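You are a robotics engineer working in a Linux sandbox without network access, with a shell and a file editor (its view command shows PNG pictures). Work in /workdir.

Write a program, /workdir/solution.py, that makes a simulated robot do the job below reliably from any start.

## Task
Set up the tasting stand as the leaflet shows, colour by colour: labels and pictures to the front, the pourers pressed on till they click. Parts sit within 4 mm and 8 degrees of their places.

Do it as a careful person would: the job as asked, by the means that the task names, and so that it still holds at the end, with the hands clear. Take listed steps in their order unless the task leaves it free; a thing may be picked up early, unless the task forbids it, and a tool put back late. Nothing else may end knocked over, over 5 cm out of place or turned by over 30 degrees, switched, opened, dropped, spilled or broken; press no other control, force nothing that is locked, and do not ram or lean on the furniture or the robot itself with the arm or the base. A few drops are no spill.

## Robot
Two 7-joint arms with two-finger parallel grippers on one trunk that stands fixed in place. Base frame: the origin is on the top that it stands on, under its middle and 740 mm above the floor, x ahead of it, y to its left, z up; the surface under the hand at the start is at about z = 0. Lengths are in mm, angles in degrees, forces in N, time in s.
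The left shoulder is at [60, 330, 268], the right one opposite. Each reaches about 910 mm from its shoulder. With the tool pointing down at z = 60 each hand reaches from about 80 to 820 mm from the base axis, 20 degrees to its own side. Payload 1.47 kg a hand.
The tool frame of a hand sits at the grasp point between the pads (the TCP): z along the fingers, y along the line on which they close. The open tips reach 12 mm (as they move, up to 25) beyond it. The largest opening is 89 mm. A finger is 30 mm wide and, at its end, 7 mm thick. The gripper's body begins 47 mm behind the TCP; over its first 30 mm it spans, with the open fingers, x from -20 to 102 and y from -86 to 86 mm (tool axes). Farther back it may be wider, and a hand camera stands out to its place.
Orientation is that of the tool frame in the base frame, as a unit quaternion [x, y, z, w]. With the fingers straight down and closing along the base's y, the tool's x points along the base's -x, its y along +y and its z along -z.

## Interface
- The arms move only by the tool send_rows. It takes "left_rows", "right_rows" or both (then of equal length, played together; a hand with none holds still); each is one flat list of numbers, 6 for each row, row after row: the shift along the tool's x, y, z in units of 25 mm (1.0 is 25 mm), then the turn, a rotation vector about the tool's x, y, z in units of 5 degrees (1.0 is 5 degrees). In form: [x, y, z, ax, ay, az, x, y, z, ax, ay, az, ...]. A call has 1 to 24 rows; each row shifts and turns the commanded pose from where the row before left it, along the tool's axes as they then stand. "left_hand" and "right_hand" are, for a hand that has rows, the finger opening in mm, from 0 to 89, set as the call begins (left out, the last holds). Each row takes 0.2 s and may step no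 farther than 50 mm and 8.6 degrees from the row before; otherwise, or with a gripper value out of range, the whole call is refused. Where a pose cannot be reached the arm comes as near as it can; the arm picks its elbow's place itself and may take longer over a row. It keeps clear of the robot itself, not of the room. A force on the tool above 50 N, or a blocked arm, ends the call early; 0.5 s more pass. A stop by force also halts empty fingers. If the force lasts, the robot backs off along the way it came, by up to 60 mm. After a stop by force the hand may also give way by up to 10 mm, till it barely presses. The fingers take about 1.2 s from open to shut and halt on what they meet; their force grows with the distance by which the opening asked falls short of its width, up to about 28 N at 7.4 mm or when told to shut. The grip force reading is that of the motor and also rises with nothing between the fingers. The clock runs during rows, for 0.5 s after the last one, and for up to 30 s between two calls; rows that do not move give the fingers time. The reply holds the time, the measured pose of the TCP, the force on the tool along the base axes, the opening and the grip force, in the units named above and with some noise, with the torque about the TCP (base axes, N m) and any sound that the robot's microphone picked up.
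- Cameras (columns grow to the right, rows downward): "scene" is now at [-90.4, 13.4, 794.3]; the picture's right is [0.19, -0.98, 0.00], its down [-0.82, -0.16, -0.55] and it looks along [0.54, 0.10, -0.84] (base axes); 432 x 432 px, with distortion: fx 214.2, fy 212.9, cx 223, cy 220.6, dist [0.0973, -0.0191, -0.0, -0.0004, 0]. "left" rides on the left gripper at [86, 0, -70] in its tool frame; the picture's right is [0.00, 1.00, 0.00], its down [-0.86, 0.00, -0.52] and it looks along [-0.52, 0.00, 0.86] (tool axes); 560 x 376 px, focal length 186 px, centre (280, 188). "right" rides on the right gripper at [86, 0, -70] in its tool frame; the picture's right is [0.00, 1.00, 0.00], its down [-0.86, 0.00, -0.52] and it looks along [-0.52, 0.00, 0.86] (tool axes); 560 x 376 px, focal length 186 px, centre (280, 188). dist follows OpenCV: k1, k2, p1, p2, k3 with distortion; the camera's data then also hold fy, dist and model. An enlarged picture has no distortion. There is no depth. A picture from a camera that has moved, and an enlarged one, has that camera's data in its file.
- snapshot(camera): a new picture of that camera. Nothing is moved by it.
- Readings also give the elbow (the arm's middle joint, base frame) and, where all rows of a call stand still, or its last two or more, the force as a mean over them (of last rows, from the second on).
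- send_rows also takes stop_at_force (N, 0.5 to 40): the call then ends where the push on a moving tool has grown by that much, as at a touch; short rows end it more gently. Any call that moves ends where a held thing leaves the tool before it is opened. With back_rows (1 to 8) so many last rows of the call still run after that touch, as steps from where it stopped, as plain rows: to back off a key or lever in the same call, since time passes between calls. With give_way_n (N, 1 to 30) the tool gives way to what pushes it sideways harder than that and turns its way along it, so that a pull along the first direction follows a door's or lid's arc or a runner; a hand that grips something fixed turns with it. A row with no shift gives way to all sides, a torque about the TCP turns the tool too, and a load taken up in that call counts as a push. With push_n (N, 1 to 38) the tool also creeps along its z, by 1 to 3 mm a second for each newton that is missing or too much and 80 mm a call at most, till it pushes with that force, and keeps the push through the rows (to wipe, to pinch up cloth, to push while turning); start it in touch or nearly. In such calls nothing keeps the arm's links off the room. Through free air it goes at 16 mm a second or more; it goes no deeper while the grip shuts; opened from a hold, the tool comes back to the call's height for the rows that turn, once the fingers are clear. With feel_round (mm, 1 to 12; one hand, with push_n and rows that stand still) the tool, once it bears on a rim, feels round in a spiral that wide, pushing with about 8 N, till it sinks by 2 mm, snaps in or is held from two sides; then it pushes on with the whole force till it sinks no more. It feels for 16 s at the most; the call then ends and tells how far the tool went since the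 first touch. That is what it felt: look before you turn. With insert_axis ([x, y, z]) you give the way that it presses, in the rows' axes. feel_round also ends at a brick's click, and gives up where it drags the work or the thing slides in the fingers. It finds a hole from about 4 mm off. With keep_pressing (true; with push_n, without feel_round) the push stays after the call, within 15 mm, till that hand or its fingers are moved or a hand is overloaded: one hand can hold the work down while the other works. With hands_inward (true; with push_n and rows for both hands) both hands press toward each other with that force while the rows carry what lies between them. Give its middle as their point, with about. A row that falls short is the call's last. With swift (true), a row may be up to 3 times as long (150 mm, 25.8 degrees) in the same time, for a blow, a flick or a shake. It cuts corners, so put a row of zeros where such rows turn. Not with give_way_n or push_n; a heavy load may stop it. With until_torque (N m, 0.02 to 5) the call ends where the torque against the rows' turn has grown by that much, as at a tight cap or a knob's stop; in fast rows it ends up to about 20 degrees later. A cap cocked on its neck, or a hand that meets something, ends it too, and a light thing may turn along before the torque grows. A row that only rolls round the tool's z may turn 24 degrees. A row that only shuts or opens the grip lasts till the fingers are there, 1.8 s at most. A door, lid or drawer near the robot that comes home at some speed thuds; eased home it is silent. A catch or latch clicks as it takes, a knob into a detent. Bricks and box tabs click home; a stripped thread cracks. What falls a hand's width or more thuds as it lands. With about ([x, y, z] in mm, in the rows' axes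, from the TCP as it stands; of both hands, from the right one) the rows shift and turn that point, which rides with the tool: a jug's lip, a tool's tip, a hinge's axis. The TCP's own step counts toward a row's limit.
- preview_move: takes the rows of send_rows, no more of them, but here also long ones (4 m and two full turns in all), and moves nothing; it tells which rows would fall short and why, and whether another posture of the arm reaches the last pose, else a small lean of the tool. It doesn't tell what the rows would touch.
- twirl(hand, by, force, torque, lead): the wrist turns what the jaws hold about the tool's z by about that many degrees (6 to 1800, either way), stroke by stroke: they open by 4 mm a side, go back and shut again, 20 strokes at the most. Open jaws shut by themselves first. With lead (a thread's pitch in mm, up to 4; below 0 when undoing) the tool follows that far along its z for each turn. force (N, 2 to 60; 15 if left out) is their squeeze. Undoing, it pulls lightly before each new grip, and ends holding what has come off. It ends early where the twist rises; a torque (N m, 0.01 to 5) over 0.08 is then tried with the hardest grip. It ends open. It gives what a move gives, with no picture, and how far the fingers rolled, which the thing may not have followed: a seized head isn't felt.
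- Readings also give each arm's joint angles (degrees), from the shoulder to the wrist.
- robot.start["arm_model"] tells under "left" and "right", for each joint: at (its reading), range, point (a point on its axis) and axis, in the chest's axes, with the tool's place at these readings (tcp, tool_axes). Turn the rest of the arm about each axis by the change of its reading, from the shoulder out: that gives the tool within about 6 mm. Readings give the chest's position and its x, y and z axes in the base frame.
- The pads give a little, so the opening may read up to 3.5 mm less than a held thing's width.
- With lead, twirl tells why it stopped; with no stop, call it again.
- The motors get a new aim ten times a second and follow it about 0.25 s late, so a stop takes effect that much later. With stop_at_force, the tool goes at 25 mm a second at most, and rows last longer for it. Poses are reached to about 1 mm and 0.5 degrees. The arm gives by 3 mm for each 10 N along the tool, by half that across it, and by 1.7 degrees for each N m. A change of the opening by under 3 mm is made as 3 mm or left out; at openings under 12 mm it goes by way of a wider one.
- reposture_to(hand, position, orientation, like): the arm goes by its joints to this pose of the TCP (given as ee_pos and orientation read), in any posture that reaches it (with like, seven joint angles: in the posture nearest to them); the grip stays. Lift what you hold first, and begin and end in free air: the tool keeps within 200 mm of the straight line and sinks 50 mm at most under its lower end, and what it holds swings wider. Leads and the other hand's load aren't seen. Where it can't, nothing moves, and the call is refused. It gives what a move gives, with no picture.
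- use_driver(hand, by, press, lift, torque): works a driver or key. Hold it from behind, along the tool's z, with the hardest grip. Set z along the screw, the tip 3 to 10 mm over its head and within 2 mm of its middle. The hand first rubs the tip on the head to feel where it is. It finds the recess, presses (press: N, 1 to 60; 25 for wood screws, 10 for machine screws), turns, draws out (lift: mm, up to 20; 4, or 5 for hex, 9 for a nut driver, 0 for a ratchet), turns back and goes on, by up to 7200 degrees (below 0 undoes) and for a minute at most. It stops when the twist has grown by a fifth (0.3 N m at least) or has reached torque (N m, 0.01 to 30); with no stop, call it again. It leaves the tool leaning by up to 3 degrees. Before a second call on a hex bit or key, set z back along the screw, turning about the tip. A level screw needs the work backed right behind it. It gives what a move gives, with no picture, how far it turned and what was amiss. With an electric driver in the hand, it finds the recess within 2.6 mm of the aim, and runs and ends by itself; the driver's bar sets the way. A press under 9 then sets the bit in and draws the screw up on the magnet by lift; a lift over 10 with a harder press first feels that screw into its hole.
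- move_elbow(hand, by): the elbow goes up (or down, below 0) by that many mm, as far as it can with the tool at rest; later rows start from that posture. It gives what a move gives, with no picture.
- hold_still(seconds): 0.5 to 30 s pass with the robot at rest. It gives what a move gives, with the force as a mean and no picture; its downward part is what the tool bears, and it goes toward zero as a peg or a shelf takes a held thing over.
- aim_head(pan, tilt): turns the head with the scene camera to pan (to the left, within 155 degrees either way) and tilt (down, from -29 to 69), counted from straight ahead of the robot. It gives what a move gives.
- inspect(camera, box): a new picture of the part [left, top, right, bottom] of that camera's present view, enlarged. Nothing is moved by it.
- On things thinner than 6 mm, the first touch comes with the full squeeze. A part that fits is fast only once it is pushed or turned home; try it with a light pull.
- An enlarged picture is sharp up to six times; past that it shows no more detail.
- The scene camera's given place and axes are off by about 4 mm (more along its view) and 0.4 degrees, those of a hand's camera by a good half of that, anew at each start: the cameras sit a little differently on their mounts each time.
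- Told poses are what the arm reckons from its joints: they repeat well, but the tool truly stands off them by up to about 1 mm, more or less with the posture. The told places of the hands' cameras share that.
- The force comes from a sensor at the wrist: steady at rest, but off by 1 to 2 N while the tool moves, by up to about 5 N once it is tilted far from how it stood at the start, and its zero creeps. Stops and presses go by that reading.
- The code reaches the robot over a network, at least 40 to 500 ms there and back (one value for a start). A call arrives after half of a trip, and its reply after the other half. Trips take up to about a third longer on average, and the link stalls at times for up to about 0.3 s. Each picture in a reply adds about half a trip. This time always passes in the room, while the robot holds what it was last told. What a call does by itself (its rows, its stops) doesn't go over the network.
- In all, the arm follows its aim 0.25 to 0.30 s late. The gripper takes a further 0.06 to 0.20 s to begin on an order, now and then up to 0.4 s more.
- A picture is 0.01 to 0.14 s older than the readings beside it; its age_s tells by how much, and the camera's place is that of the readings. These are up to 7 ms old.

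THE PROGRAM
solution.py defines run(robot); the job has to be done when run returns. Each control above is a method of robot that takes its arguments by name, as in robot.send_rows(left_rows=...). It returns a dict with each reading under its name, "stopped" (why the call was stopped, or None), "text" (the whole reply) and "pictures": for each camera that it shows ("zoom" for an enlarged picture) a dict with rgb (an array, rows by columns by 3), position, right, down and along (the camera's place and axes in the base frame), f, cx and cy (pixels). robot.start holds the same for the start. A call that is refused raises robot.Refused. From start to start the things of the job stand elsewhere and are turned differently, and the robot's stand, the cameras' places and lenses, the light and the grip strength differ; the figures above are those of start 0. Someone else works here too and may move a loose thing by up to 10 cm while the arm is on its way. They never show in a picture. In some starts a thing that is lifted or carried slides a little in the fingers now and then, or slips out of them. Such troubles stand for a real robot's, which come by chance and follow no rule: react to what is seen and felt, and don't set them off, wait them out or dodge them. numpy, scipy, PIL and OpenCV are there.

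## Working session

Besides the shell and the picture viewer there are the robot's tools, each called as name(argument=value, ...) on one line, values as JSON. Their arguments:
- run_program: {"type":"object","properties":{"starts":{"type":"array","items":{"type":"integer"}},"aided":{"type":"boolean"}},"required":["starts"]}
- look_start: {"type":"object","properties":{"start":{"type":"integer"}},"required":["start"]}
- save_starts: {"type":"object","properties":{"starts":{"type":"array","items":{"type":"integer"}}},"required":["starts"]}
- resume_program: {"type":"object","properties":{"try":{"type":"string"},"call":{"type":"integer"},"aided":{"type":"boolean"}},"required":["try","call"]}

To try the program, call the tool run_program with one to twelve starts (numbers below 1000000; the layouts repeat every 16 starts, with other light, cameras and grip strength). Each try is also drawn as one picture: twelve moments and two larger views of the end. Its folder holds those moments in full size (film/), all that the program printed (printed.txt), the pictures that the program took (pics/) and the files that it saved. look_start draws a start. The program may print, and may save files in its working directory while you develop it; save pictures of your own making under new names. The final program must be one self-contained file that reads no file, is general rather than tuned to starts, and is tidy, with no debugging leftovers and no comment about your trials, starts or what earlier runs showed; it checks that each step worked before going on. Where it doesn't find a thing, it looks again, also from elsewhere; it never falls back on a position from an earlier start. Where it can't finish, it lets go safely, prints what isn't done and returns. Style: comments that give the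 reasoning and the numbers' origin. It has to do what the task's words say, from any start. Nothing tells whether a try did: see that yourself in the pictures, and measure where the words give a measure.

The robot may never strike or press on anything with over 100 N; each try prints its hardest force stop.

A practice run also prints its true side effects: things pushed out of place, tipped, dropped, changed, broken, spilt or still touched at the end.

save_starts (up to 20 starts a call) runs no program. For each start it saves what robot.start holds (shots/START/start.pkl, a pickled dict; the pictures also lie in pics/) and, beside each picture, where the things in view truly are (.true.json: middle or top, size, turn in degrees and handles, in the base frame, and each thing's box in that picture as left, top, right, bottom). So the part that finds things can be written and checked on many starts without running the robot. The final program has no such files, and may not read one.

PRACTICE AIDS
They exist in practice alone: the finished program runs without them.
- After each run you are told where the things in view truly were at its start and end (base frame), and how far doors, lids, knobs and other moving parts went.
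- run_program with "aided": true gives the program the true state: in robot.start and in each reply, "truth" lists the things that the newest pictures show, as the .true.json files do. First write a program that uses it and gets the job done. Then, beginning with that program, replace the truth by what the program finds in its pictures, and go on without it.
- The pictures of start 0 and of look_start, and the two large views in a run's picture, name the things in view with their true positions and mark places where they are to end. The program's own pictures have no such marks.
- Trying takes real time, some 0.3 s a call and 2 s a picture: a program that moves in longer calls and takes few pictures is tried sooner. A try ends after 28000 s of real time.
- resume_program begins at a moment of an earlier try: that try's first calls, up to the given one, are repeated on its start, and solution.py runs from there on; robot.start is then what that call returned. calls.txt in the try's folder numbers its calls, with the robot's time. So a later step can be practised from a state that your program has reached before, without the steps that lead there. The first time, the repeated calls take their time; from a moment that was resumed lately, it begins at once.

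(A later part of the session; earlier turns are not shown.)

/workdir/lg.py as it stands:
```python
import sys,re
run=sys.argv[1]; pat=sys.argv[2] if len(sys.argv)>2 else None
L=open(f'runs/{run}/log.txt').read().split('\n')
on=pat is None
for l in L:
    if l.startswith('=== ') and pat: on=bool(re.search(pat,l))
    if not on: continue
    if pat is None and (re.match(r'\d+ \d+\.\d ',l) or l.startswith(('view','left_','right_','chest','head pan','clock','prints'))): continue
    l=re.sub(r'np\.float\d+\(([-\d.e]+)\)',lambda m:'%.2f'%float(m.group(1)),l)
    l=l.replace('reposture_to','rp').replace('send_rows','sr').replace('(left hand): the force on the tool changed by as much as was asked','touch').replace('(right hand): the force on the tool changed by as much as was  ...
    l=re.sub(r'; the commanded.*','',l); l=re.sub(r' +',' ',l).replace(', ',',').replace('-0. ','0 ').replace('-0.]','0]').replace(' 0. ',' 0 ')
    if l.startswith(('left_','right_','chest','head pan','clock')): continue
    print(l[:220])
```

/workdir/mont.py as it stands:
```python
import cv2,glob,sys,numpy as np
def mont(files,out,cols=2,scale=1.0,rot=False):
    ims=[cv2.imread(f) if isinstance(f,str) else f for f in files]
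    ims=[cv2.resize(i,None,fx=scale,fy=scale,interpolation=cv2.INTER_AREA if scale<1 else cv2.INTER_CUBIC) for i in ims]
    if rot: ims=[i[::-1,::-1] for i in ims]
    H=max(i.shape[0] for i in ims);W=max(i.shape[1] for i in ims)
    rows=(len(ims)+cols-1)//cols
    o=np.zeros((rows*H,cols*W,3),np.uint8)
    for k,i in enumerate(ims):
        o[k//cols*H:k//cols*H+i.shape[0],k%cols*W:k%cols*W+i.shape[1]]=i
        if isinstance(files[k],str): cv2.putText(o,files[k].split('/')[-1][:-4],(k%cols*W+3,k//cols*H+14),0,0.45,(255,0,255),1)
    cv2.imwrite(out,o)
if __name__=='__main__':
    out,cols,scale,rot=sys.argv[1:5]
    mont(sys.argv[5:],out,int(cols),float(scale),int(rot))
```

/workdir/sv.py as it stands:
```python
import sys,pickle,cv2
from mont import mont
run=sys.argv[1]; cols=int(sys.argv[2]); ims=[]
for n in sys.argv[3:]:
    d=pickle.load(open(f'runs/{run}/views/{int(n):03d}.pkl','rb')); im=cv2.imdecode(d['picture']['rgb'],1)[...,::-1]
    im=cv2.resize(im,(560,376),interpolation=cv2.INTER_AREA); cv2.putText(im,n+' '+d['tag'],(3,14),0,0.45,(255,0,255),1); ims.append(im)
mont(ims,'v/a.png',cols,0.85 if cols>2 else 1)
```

```bash
cd /workdir; python lg.py 016_start4 "pourer call (323|363)" | grep -v "^view\|^gone\|studied" | sed 's/ \[[-0-9,]*\] {/ {/; s/left //' | awk '/^ off/{printf "%s",$0; next}{printf "\n%s",substr($0,1,200)}' | head -62;  grep "^felt" runs/016*/log.txt | cut -c1-300; python sv.py 016_start4 3 88 89 90 91 92 93 97 100 107
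```

```text
=== advance black pourer call 323 view 83 cpu 106
324 503.6 rp [442.2,-236.4,124.5] F [-0.7,-0.4,0.0] w 37.2 0.1 [68,44,-6,75,-26,57,-45] dq 0 
326 506.3 rp [449.3,-232.0,125.0] F [-0.5,0.0,0.4] w 37.2 0.0 [44,46,5,71,26,61,41] dq 1 
study black pourer 0.68 (0.68,0.74)
 plan cost 2.0 w 28 open 46 tilt 8 tcp [-1. 1. 28.] goal [225. 95. 126.] lean 0
328 510.2 sr [449.4,-231.8,124.7] F [-0.7,-0.3,0.3] w 46.0 0.1 {'left_hand': 46.0} 
329 511.8 rp [460.4,-260.1,110.5] F [-0.8,-0.3,0.4] w 46.0 0.0 [51,51,7,63,-6,58,-1] dq 0 
hover 0.78 [-0.1 0.2 0 0. 0 0. ]
332 513.6 sr [461.0,-260.0,96.7] F [-0.2,-0.1,0.4] w 46.0 0.0 {}  off [ 0.3 -0.2 0.6]
333 516.6 sr [461.0,-259.7,37.4] F [-0.4,-0.7,0.3] w 46.0 0.1 {'stop_at_force': 8}  off [ 0.3 0.1 -0.2]
334 518.6 sr [460.9,-259.8,37.3] F [-0.5,-0.6,0.2] w 27.7 27.5 {'left_hand': 19.0} 
335 520.6 sr [460.6,-259.6,110.8] F [-0.6,0.0,-0.2] w 27.7 28.0 {}  off [-0.4 0.1 0 ]
336 523.2 rp [223.2,95.0,219.2] F [-0.6,-0.4,0.3] w 27.7 27.2 [55,-40,5,154,-4,63,65] dq 1 
stand 0.79 [0 -0.1 0 0 0 -0.1]
neck 0.6 [ 0.5 -0.3 0 0 0 0.2]
339 524.8 sr [224.1,95.0,189.5] F [-0.8,-0.5,0.2] w 27.7 26.5 {}  off [ 0.6 0.4 -0.4]
inhand 0.71 0.73 [-0.3 0.3 -1.1 0.4 0.4 0 ]
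 held err [-0.5 0.1 0.6] tilt 0/0 yaw 49/-25
341 526.8 sr [223.2,93.9,174.2] F [-0.6,-0.5,0.1] w 27.7 26.8 {}  off [-0.3 -0.7 0.3]
342 529.1 sr [223.5,93.4,165.3] F [-0.7,-0.1,0.3] w 27.7 27.2 {'stop_at_force': 4} stopped in row 9 touch off [0 -1.2 15.4]
inhand 0.74 0.76 [-0.7 0.6 -1. 0.8 0.8 0 ]
 held err [-1.1 0.5 0.4] tilt 0/0 yaw 49/-25
short 11.4
344 532.0 sr [224.0,92.7,156.0] F [-0.7,0.4,1.7] w 27.7 26.6 {'push_n': 10,'feel_round': 4,'insert_axis': [-0.14157991794061942,-0.003400316843162634,0.9899209891103907]} stopped in row 2 (le
felt ['the tool went since the first touch: [-0.1,0.5,-9.8]','stopped in row 2 (left hand): it sank and bears again,or is held from two sides
inhand 0.71 0.75 [-0.4 0.4 -1.3 0.1 0.1 0 ]
 held err [-0.6 -0.2 0.1] tilt 0/0 yaw 50/-24
short 2.1
346 534.4 sr [223.3,95.2,219.3] F [-0.5,-0.2,-0.4] w 27.7 27.1 {}  off [-0.2 0.6 0.4]
stand 0.78 [ 0.3 -0.1 0 0 0 0 ]
neck 0.6 [ 0.6 -0.3 0 0 0 0.6]
349 536.0 sr [223.4,94.3,189.0] F [-0.8,-0.6,0.2] w 27.7 27.3 {}  off [-0.4 0 -0.9]
inhand 0.71 0.74 [-0.5 0.6 -0.8 0.7 0.7 0 ]
 held err [-0.2 -0.6 0.1] tilt 0/0 yaw 49/-25
351 538.0 sr [224.1,93.9,174.0] F [-0.9,-0.5,0.4] w 27.7 27.0 {}  off [ 0.3 -0.4 0.1]
352 540.5 sr [224.0,93.7,165.5] F [-0.9,-0.2,0.1] w 27.7 27.2 {'stop_at_force': 4} stopped in row 9 touch off [ 0.2 -0.6 15.6]
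inhand 0.73 0.76 [-0.9 0.9 -1.6 1.3 1.3 0 ]
 held err [-0.6 -0.2 0.6] tilt 0/0 yaw 50/-24
short 11.6
354 558.7 sr [223.6,92.9,155.6] F [-0.6,1.4,8.2] w 27.7 27.0 {'push_n': 10,'feel_round': 4,'insert_axis': [-0.1396534546112282,-0.0018907199825717999,0.9901986355237505]} 
felt ['the tool went since the first touch: [-0.8,-0.2,-0.1]']
short 1.7
355 559.5 sr [224.0,92.6,155.6] F [-1.6,1.8,10.2] w 27.7 27.5 {}  off [ 0.4 -0.3 1.3]
356 560.5 sr [223.9,92.7,155.5] F [-1.7,2.0,12.8] w 27.7 27.0 {}  off [ 0.3 -0.2 1.2]
357 561.3 sr [223.9,92.4,155.5] F [-0.9,2.0,13.6] w 27.7 26.7 {}  off [ 0.3 -0.5 1.3]
358 562.1 sr [223.8,92.6,155.4] F [-0.7,2.2,15.2] w 27.7 27.3 {}  off [ 0.2 -0.3 1.2]
359 563.0 sr [223.9,92.4,154.2] F [-1.1,2.7,17.1] w 27.7 27.0 {} 
 >> heard: snap Fz 17.1 off [ 0.3 -0.5 0.1]
360 563.8 sr [223.7,93.3,154.2] F [0.0,1.1,11.1] w 27.7 27.2 {}  off [-0.2 0.9 -2.7]
361 565.2 sr [223.5,93.4,154.1] F [-1.0,-0.3,0.2] w 36.9 0.1 {'left_hand': 37.0} 
362 567.0 sr [223.1,95.6,228.4] F [-0.9,-0.6,0.1] w 36.9 0.2 {}  off [-0.4 1.7 -5.7]
placed 0.78 [-0.5 -0.1 0.1 0 0 0.1]
 set err [-1.1 0 0.1] tilt 0/0 yaw 50/-24
=== advance black pourer call 363 view 97 cpu 111
364 571.3 rp [443.1,-149.6,111.4] F [-1.0,-0.9,0.5] w 36.9 0.1 [50,26,4,109,-21,31,-80] dq 3 
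366 574.2 rp [426.7,-150.0,111.8] F [-0.8,-0.7,0.3] w 36.9 0.0 [36,37,13,87,12,62,16] dq 1 
study black pourer 0.77 (0.77,0.83)
 plan cost 6.8 w 28 open 46 tilt 90 tcp [-18. 5. 9.] goal [432. 56. 126.] lean 0
368 576.1 sr [426.9,-149.9,111.9] F [-0.9,-0.6,0.3] w 45.6 0.0 {'left_hand': 46.0} 
369 579.6 rp [416.4,-201.2,89.1] F [-0.6,-0.6,0.5] w 45.6 0.0 [77,38,-22,93,1,43,154] dq 1 
hover 0.66 [ 0.1 0.3 -0.7 0.4 0 0 ]
runs/016_start4/log.txt:felt ['the left tool went since the first touch: [-0.1, 0.5, -9.8]', 'stopped in row 2 (left hand): it sank and bears again, or is held from two sides; the commanded pose is now the measured one']
runs/016_start4/log.txt:felt ['the left tool went since the first touch: [-0.8, -0.2, -0.1]']
runs/016_start7/log.txt:felt ['the left tool went since the first touch: [-0.2, -0.6, -9.8]', 'stopped in row 2 (left hand): it sank and bears again, or is held from two sides; the commanded pose is now the measured one']
runs/016_start7/log.txt:felt ['the left tool went since the first touch: [-0.8, -0.3, -0.2]']
runs/016_start8/log.txt:felt ['the left tool went since the first touch: [-0.7, 0.3, -10.8]', 'stopped in row 2 (left hand): it sank and bears again, or is held from two sides; the commanded pose is now the measured one']
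```

View /workdir/v/a.png

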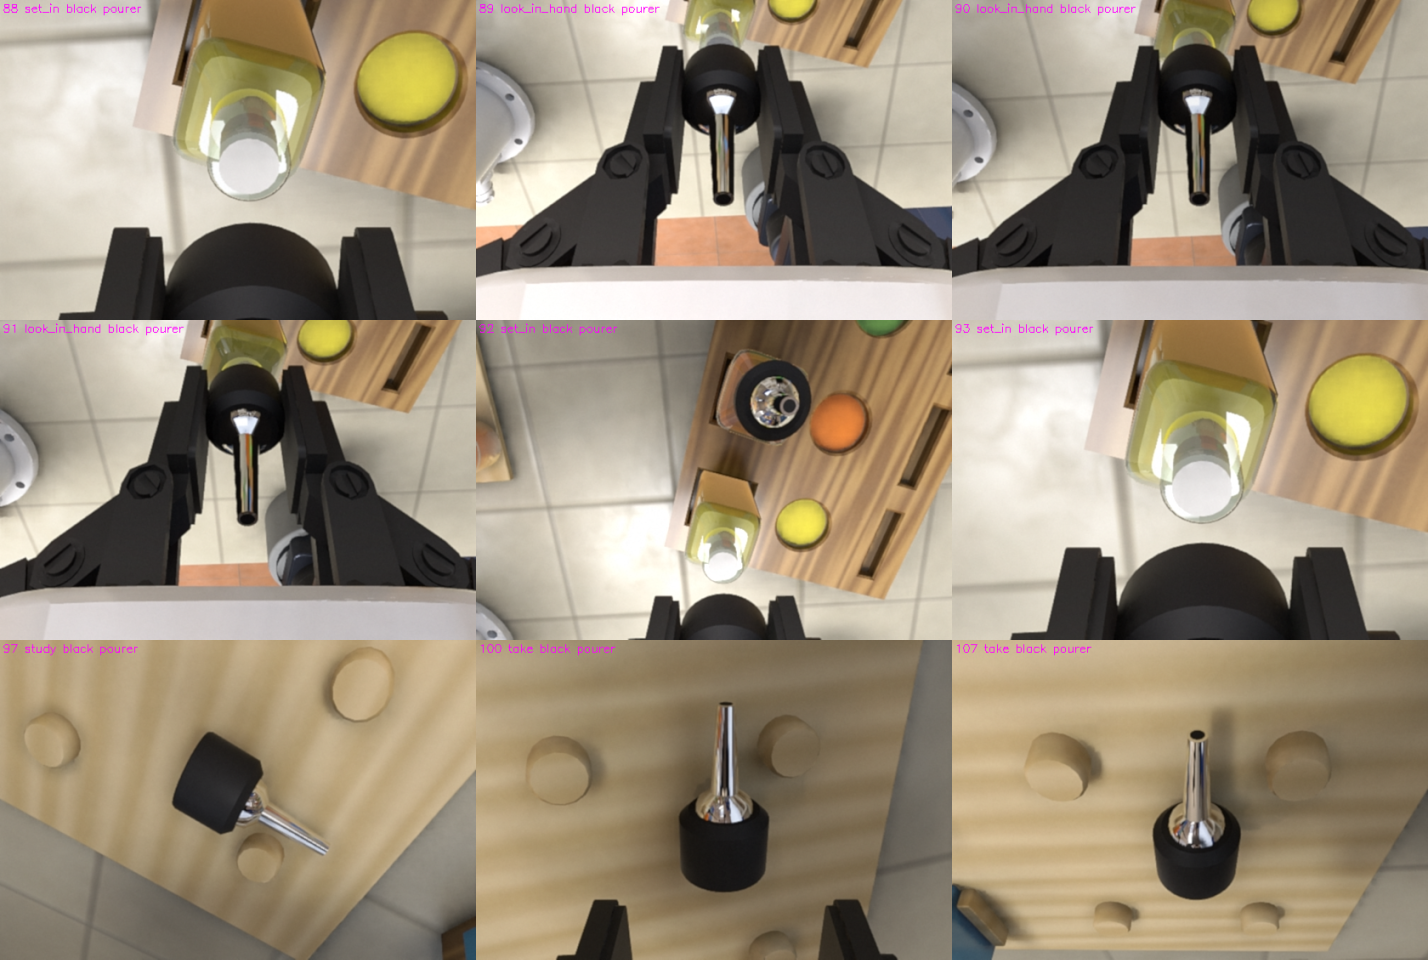

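```bash
cd /workdir && ls && wc -l src/* && cat b.sh mk.sh && cat src/a_base.py src/b_arm.py
```

```text
b.sh
cal.pkl
dev0.py
dev1.py
dv.py
e1.py
e2.py
e3.py
ed.py
fit_bottle.pkl
fit_cup.pkl
fit_pourer.pkl
fit_tile.pkl
kin.py
lg.py
lib0.py
log.txt
mk.sh
mont.py
pics
pl.sh
runs
shots
solution.py
src
start0
sv.py
t.py
t1.py
t2.py
t3.py
t4.py
t5.py
t6.py
t7.py
t8.py
t_mod.py
tab.py
util.py
v
views
   133 src/a_base.py
   311 src/b_arm.py
   410 src/c_view.py
   267 src/d_world.py
   305 src/e_find.py
   179 src/f_plan.py
    97 src/g_body.py
   209 src/h_look.py
   223 src/i_hand.py
   142 src/j_job.py
  2276 total
#!/bin/bash
cd /workdir; cat src/[a-z]_*.py > t_mod.py
#!/bin/bash
cat "$@" > solution.py
"""Sets up the tasting stand as the leaflet shows: bottles, pourers, cups, tiles.

The hand cameras find the room, the stand and the parts. Each part is then taken from
above, set into its seat by feel and looked at again; one that lies is stood up on a
bare spot first. All moves are planned clear of what was seen.

Lengths are in mm, angles in degrees and forces in N. A pose is a 4 x 4 matrix in the
robot's base frame, and most helpers take whole stacks of poses.
"""
import functools
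import itertools
import re
from collections import namedtuple

import cv2
import numpy as np
from scipy.ndimage import gaussian_filter1d
from scipy.sparse.csgraph import dijkstra
from scipy.spatial.transform import Rotation

RANDOM = np.random.default_rng(0)


class Setback(Exception):
    """A step did not work out; the caller looks again and tries anew."""


class NoWay(Setback):
    """A move could not be planned, so it was not begun."""


# ----------------------------------------------------------------------------- geometry

def shift(x=0.0, y=0.0, z=0.0):
    x, y, z = np.broadcast_arrays(x, y, z)
    pose = np.zeros(x.shape + (4, 4)) + np.eye(4)
    pose[..., 0, 3], pose[..., 1, 3], pose[..., 2, 3] = x, y, z
    return pose


def spin(axis, degrees):
    i, j = {"x": (1, 2), "y": (2, 0), "z": (0, 1)}[axis]
    angle = np.radians(degrees)
    pose = np.zeros(np.shape(angle) + (4, 4)) + np.eye(4)
    pose[..., i, i] = pose[..., j, j] = np.cos(angle)
    pose[..., j, i] = np.sin(angle)
    pose[..., i, j] = -pose[..., j, i]
    return pose


def twist(change):
    """The pose made by a shift (first three numbers) and a rotation vector (last three)."""
    change = np.asarray(change, float)
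    pose = shift(*change[..., :3].T)
    pose[..., :3, :3] = Rotation.from_rotvec(change[..., 3:], degrees=True).as_matrix()
    return pose


def untwist(pose):
    return np.r_[pose[:3, 3], Rotation.from_matrix(pose[:3, :3]).as_rotvec(degrees=True)]


def inverse(pose):
    return np.linalg.inv(pose)


def carry(pose, points):
    """Points (n x 3) given in a pose's own axes, in the axes that the pose is given in."""
    return np.asarray(points) @ np.swapaxes(pose[..., :3, :3], -1, -2) + pose[..., None, :3, 3]


def length(vectors):
    return np.linalg.norm(vectors, axis=-1)


def unit(vectors):
    return vectors / np.maximum(length(vectors), 1e-9)[..., None]


def wrap(degrees):
    return (degrees + 180) % 360 - 180


def bearing(y, x):
    return np.degrees(np.arctan2(y, x))


def lean(pose):
    """How far a pose's z is from straight up."""
    return np.degrees(np.arccos(np.clip(pose[..., 2, 2], -1, 1)))


def heading(vector):
    return bearing(vector[..., 1], vector[..., 0])


def grid(*axes):
    return np.array(list(itertools.product(*axes)), float)


def block(pose, low, high, rounding=0.0):
    """A solid box, as (middle, half size, radius of its four upright edges)."""
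    low, high = np.array(low, float), np.array(high, float)
    return pose @ shift(*(low + high) / 2), (high - low) / 2, rounding


def drum(pose, radius, bottom, top):
    return block(pose, (-radius, -radius, bottom), (radius, radius, top), radius)


def corners(solid):
    return carry(solid[0], grid((-1, 1), (-1, 1), (-1, 1)) * solid[1])


def distance(solids, points):
    """From each point (... x 3) to the nearest solid; below zero inside one."""
    into = inverse(np.array([s[0] for s in solids])).astype(np.float32)
    half = np.array([s[1] for s in solids], np.float32)[:, :, None]
    rounding = np.array([s[2] for s in solids], np.float32)[:, None]

    def join(a, b):
        return (np.sqrt(np.maximum(a, 0) ** 2 + np.maximum(b, 0) ** 2)
                + np.minimum(np.maximum(a, b), 0))

    flat = points.reshape(-1, 3).astype(np.float32)
    nearest = []
    for first in range(0, len(flat), 1000):     # in pieces that stay in the processor's cache
        out = np.abs(into[:, :3, :3] @ flat[first:first + 1000].T + into[:, :3, 3:]) - half
        across = join(out[:, 0] + rounding, out[:, 1] + rounding) - rounding
        nearest.append(join(across, out[:, 2]).min(0))
    return np.concatenate(nearest).reshape(points.shape[:-1])


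# --------------------------------------------------------------------------------- arms

# The right arm as robot.start["arm_model"] gives it, with all joints turned back to zero:
# for each joint its offset from the one before and its axis. The left is its mirror image.
SHOULDER = np.array([60.0, -330.0, 268.0])
UPPER_ARM = np.array([52.5, 0.0, 293.0])
FOREARM = np.array([-77.5, 0.0, 342.5])
WRIST_TO_TCP = np.array([-76.0, 0.0, 246.8])
JOINTS = (((0, 0, 0), "z"), ((0, 0, 0), "y"), ((0, 0, 0), "z"), (UPPER_ARM, "y"),
          (FOREARM, "z"), ((0, 0, 0), "y"), (WRIST_TO_TCP, "z"))
# The ranges, less what rows need to work in. The elbow is stretched at 23 degrees.
JOINT_LOW = np.array([-160, -105, -160, 36, -160, -86, -163])
JOINT_HIGH = np.array([160, 108, 160, 172, 160, 145, 163])
JOINT_SWEEP = np.array([10, 10, 7, 8, 4, 5, 2])     # about the mm that a degree moves the hand
FULL_OPEN = 89

# Balls that cover the links, measured in pictures of the arm: link, x, y, z, radius.
LINK_BALLS = np.array([
    (0, 0, 0, -268, 64), (0, 0, 0, -225, 52), (0, 0, 0, -180, 52), (0, 0, 0, -130, 54),
    (0, 0, 0, -70, 56), (1, 0, 0, 0, 58), (1, 0, 66, 0, 52), (2, 0, 75, 60, 42),
    (2, 0, 70, 117, 47), (2, 0, 0, 117, 50), (2, 0, 0, 180, 46), (3, 0, 0, 230, 47),
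    (3, 40, 15, 285, 52), (4, 0, 0, 0, 48), (4, 0, -68, 0, 44), (4, -40, -70, 50, 42),
    (4, -77, -66, 100, 44), (4, -77, 0, 100, 46), (4, -77, 0, 160, 45), (4, -77, 0, 210, 45),
    (5, 0, -35, -105, 42), (5, 0, -55, -55, 38), (5, 0, -52, 0, 42), (5, 0, 0, 0, 44),
    (6, -38, 0, -20, 44), (6, -76, 0, -20, 44), (6, -76, 0, 20, 44), (6, -76, 0, 70, 44)], float)
LINK_OF_BALL = LINK_BALLS[:, 0].astype(int)
LINK_SLACK = 8      # the links' shapes are known less well than the hand's
TRAVEL_GAP = 16     # kept from everything on the way from one place to another


def fingertip(opening):
    """How far the tips reach beyond the TCP: the fingers swing on links 55 mm long."""
    return np.sqrt(55 ** 2 - (opening / 2 - 9) ** 2) - 30


def knuckles(opening):
    """The bends (x, y, z) of one finger's linkage, from the pad back to the body."""
    return np.array([(0, opening / 2 + 11, fingertip(opening) - 45),
                     (0, 46 + opening / 3, -34 - 0.38 * opening), (0, 45, -95)])


def hand_balls(opening):
    """Balls (x, y, z, radius) that cover the gripper and its camera, in the tool's axes."""
    tip, inner = fingertip(opening), opening / 2
    near, bend, root = knuckles(opening)
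    linkage = np.r_[np.linspace(near, bend, 4), np.linspace(bend, root, 4)[1:3]]
    finger = np.r_[grid((-11.5, -4, 4, 11.5), [inner + 3.5], (tip - 3.5, tip - 9), [4.2]),
                   grid((-8.5, 0, 8.5), [inner + 6.5], (tip - 17, tip - 26, tip - 34), [7]),
                   np.c_[linkage, np.full(6, 10)]]
    return np.r_[finger, finger * (1, -1, 1, 1),
                 grid((-8, 14), (-38, -19, 0, 19, 38), [-60], [13]),
                 grid([0], (-22, 22), [-90], [32]), grid([0], (-14, 14), [-125], [40]),
                 grid([-42], [0], (-90, -106), [19]),
                 [(90, 0, -81, 22), (72, 0, -95, 16), (55, 0, -108, 16)]]


def gap_of_balls(solids, poses, balls):
    return (distance(solids, carry(poses, balls[:, :3])) - balls[:, 3]).min(-1)


def sweep(change):
    return length(change * JOINT_SWEEP)


def find_route(start, goal, hints, gap):
    """Postures from start to goal, joined by clear straight lines in joint space.

    The shortest way through the hints and a growing cloud of other postures is checked line
    by line, and a blocked line is struck out, till a way holds. gap tells the clearance.
    """
    ends = np.array([start, goal])
    end_gaps = gap(ends)

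    def clear(postures):
        # An end may lie close to something, so the gap asked for grows with the way from it.
        asked = (end_gaps - 2 + 0.08 * sweep(postures[:, None] - ends)).min(1)
        return gap(postures) >= np.minimum(asked, TRAVEL_GAP)

    nodes, verdicts = np.array([start, goal, *hints]), {}
    for spread in (0, 8, 16, 28, 45, 70, 20, 35, 50):
        if spread:
            blend = RANDOM.uniform(-0.3, 1.3, (60, 1)) + RANDOM.normal(size=(60, 7)) * spread / 70
            more = start + blend.clip(0, 1) * (goal - start)
            more += RANDOM.normal(size=(60, 7)) * spread * (0.8, 0.6, 0.5, 0.7, 0.4, 0.6, 0.5)
            more[:, 1] -= RANDOM.uniform(0, 20, 60)     # leaning back lifts the hand
            more = more.clip(JOINT_LOW, JOINT_HIGH)
            nodes = np.r_[nodes, more[clear(more)][:14]]
        costs = sweep(nodes[:, None] - nodes) + 250     # a halt takes as long as 250 mm of way
        for (a, b), good in verdicts.items():
            costs[a, b] = costs[b, a] = costs[a, b] * good
        for _ in range(60):
            onward = dijkstra(costs, indices=1, return_predecessors=True)[1]
            if onward[0] < 0:
                break
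            way = [0]
            while way[-1] != 1:
                way.append(onward[way[-1]])
            for a, b in map(sorted, zip(way, way[1:])):
                if (a, b) not in verdicts:
                    count = int(sweep(nodes[a] - nodes[b]) / 16) + 3
                    verdicts[a, b] = clear(np.linspace(nodes[a], nodes[b], count)).all()
                if not verdicts[a, b]:
                    costs[a, b] = costs[b, a] = 0
                    break
            else:
                return nodes[way]
    return None


class Link:
    """The robot's controls, with the newest readings kept."""

    def __init__(self, robot):
        self.robot = robot
        self.readings = dict(robot.start)
        self.clicks = 0     # how many have been heard

    def call(self, control, **arguments):
        try:
            reply = getattr(self.robot, control)(**arguments)
        except self.robot.Refused as refusal:
            raise NoWay(f"{control} was refused: {refusal}") from None
        self.readings.update(reply)
        self.clicks += bool(re.search(r"heard:.*(snap|click)", reply["text"]))
        return reply


class Arm:
    """One arm: its kinematics, its clearance from things, and its moves."""

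    def __init__(self, link, side):
        self.link, self.side = link, side
        self.mirror = np.diag([1.0, -1.0 if side == "left" else 1.0, 1.0, 1.0])
        self.shoulder = self.mirror[:3, :3] @ SHOULDER
        self.load = None            # the part in the fingers ...
        self.hold = np.eye(4)       # ... and its pose in the tool's axes

    def reading(self, name):
        return np.array(self.link.readings[f"{self.side}_{name}"], float)

    @property
    def joints(self):
        return self.reading("joint angles")

    @property
    def opening(self):
        return float(self.reading("grip_width").clip(0, FULL_OPEN))

    @property
    def tool(self):
        pose = shift(*self.reading("ee_pos"))
        pose[:3, :3] = Rotation.from_quat(self.reading("orientation")).as_matrix()
        return pose

    def frames(self, postures):
        """The poses of the foot, the six links and the tool (n x 8 x 4 x 4)."""
        frames = [np.broadcast_to(self.mirror @ shift(*SHOULDER), (len(postures), 4, 4))]
        for (offset, axis), angles in zip(JOINTS, np.transpose(postures)):
            frames.append(frames[-1] @ shift(*offset) @ spin(axis, angles))
        frames[-1] = frames[-1] @ spin("z", 180) @ self.mirror
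        return np.stack(frames, 1)

    def postures(self, tool):
        """Joint angles that put the tool at a pose; rows of NaN where there are none.

        The last joint is the free choice. It is stepped away from the two values that lay
        the arm in one plane; the distance from shoulder to wrist then fixes the elbow, and
        the rest follows. The same row means the same kind of posture for nearby poses.
        """
        flange = self.mirror @ tool @ self.mirror @ spin("z", 180)
        shoulder = carry(inverse(flange), [SHOULDER])
        swivels = np.array([0, 3, -3, 7, -7, 13, -13, 21, -21, 32, -32, 46, -46, 65, -65])
        swivel, side, wrist_way, shoulder_way = grid(swivels, (0, 180), (1, -1), (1, -1)).T
        q7 = swivel + side - bearing(shoulder[0, 1], shoulder[0, 0])
        reach = -(carry(spin("z", q7), shoulder)[:, 0] + WRIST_TO_TCP)
        upper, fore = length(UPPER_ARM), length(FOREARM)
        stretched = bearing(*UPPER_ARM[::2]) - bearing(*FOREARM[::2])
        with np.errstate(invalid="ignore", divide="ignore"):
            cosine = (length(reach) ** 2 - upper ** 2 - fore ** 2) / (2 * upper * fore)
            q4 = stretched + np.degrees(np.arccos(cosine))
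            bent = carry(spin("y", -q4), [UPPER_ARM])[:, 0] + FOREARM
            sine = -reach[:, 1] / bent[:, 0]
            cosine = wrist_way * np.sqrt(1 - sine ** 2)
            q5 = bearing(sine, cosine)
            q6 = bearing(bent[:, 0] * cosine, bent[:, 2]) - bearing(reach[:, 0], reach[:, 2])
            rest = flange @ spin("z", -q7) @ spin("y", -q6) @ spin("z", -q5) @ spin("y", -q4)
            q1 = bearing(shoulder_way * rest[:, 1, 2], shoulder_way * rest[:, 0, 2])
            q3 = bearing(shoulder_way * rest[:, 2, 1], -shoulder_way * rest[:, 2, 0])
            found = wrap(np.stack([q1, shoulder_way * lean(rest), q3, q4, q5, q6, q7], 1))
        found[~((found > JOINT_LOW) & (found < JOINT_HIGH)).all(1)] = np.nan
        return found

    def hand(self, opening=None):
        """Balls that cover the hand and what it holds."""
        balls = hand_balls(self.opening if opening is None else opening)
        return balls if self.load is None else np.r_[balls, self.load.balls(self.hold)]

    def link_balls(self, frames):
        return carry(frames[:, LINK_OF_BALL], LINK_BALLS[:, None, 1:4])[:, :, 0]

    def solids(self, posture):
        """The arm in a posture, for the other arm to keep clear of."""
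        frames = self.frames([posture])
        middles = self.link_balls(frames)[0]
        links = [drum(shift(*middle), radius, -0.9 * radius, 0.9 * radius)
                 for middle, radius in zip(middles, LINK_BALLS[:, 4])]
        return links + [block(frames[0, 7], (-55, -88, -160), (112, 88, 25), 50)]

    def gap(self, solids, frames, hand):
        """The clearance of the links from the solids, and of the whole arm from itself."""
        links, radii = self.link_balls(frames), LINK_BALLS[:, 4]
        moving = LINK_OF_BALL >= 2
        outer = (distance(solids, links[:, moving]) - radii[moving]).min(1)
        balls = np.concatenate([links, carry(frames[:, 7], hand[:, :3])], 1)
        # Links that are less than three joints apart cannot meet within the joints' ranges.
        a, b = np.nonzero(np.r_[LINK_OF_BALL, [7] * len(hand)] - LINK_OF_BALL[:, None] >= 3)
        squares = (balls ** 2).sum(2)
        apart = squares[:, a] + squares[:, b] - 2 * (links @ balls.swapaxes(1, 2))[:, a, b]
        inner = (np.sqrt(apart) - radii[a] - np.r_[radii, hand[:, 3]][b]).min(1)
        return np.minimum(outer, inner) - LINK_SLACK

    def reach(self, solids, tools, hand):
        """The best posture at the first pose that leads on through the others, and its cost.

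        The hand isn't checked against the solids: that doesn't depend on the posture.
        """
        found = [self.postures(tools[0])]
        if np.isnan(found[0]).all():
            return None, np.inf
        found = np.stack(found + [self.postures(tool) for tool in tools[1:]], 1)
        found = found[(np.abs(found - found[:, :1])[..., 3:] < 65).all((1, 2))]
        # A plain posture is cheap: little twist in the links, and no joint near its stop.
        room = np.minimum(found - JOINT_LOW, JOINT_HIGH - found)
        costs = (((found / (200, 200, 80, np.inf, 110, np.inf, np.inf)) ** 2).sum(2)
                 + ((1 - room / 18).clip(0) ** 2).sum(2)).max(1)
        costs += sweep(found[:, 0] - self.joints) / 2000
        best = np.argsort(costs)[:14]
        if not len(best):
            return None, np.inf
        gaps = self.gap(solids, self.frames(found[best].reshape(-1, 7)), hand)
        gaps = gaps.reshape(len(best), -1).min(1)
        costs = np.where(gaps > 8, costs[best] + 2 * (1 - gaps / 45).clip(0) ** 2, np.inf)
        return found[best[costs.argmin()], 0], costs.min()

    def lifted(self, posture):
        """The postures nearest to this one that have the tool higher up."""
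        tool = self.frames([posture])[0, 7]
        choices = [self.postures(shift(z=height) @ tool) for height in (45, 100, 170)]
        return [found[np.nanargmin(sweep(found - posture))]
                for found in choices if not np.isnan(found).all()]

    def travel_gap(self, solids, postures):
        """The clearance of the whole arm in each posture, with the hand as it is now."""
        frames, hand = self.frames(postures), self.hand()
        return np.minimum(self.gap(solids, frames, hand), gap_of_balls(solids, frames[:, 7], hand))

    def travel(self, solids, posture):
        """Goes to a posture through free air."""
        route = find_route(self.joints, posture, self.lifted(self.joints) + self.lifted(posture),
                           functools.partial(self.travel_gap, solids))
        if route is None:
            raise NoWay(f"the {self.side} arm has no clear way")
        for stop in route[1:]:
            self.swing(self.joints, stop)

    def swing(self, start, goal):
        """Follows a straight line in joint space, in pieces as flat as reposture_to wants."""
        if sweep(goal - start) < 3:
            return
        tools = self.frames(np.linspace(start, goal, 11))[:, 7]
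        places = tools[:, :3, 3]
        bulge = length(places - np.linspace(places[0], places[-1], 11)).max()
        sag = places[[0, -1], 2].min() - places[:, 2].min()
        reply = None
        if bulge < 130 and sag < 30:
            try:
                reply = self.link.call(
                    "reposture_to", hand=self.side, position=places[-1].tolist(),
                    orientation=Rotation.from_matrix(tools[-1, :3, :3]).as_quat().tolist(),
                    like=goal.tolist())
            except NoWay:
                if sweep(goal - start) < 200:
                    raise
        if reply is None:
            self.swing(start, (start + goal) / 2)
            self.swing((start + goal) / 2, goal)
        elif reply["stopped"]:
            raise Setback(f"the {self.side} arm was stopped: {reply['stopped']}")

    def send(self, rows, opening=None, **options):
        options[f"{self.side}_rows"] = (np.array(rows) / (25, 25, 25, 5, 5, 5)).ravel().tolist()
        if opening is not None:
            options[f"{self.side}_hand"] = float(opening)
        return self.link.call("send_rows", **options)

    def slide(self, goal, step=30, rest=0, **options):
        """Moves the tool straight to a pose by so many mm a row, then rests for some rows."""
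        change = untwist(inverse(self.tool) @ goal)
        count = int(np.clip(max(length(change[:3]) / step, length(change[3:]) / 6) + 1, 1, 22))
        rows = [np.r_[change[:3] @ twist(change * i / count)[:3, :3], change[3:]] / count
                for i in range(count)]
        return self.send(rows + [np.zeros(6)] * rest, **options)

    def rise(self):
        """Lifts a hand that may be down among the parts, which stand up to 180 mm high."""
        self.slide(shift(z=np.clip(230 - self.tool[2, 3], 0, 50)) @ self.tool, step=12, rest=2)

    def set_fingers(self, opening):
        return self.send([np.zeros(6)], opening)
```

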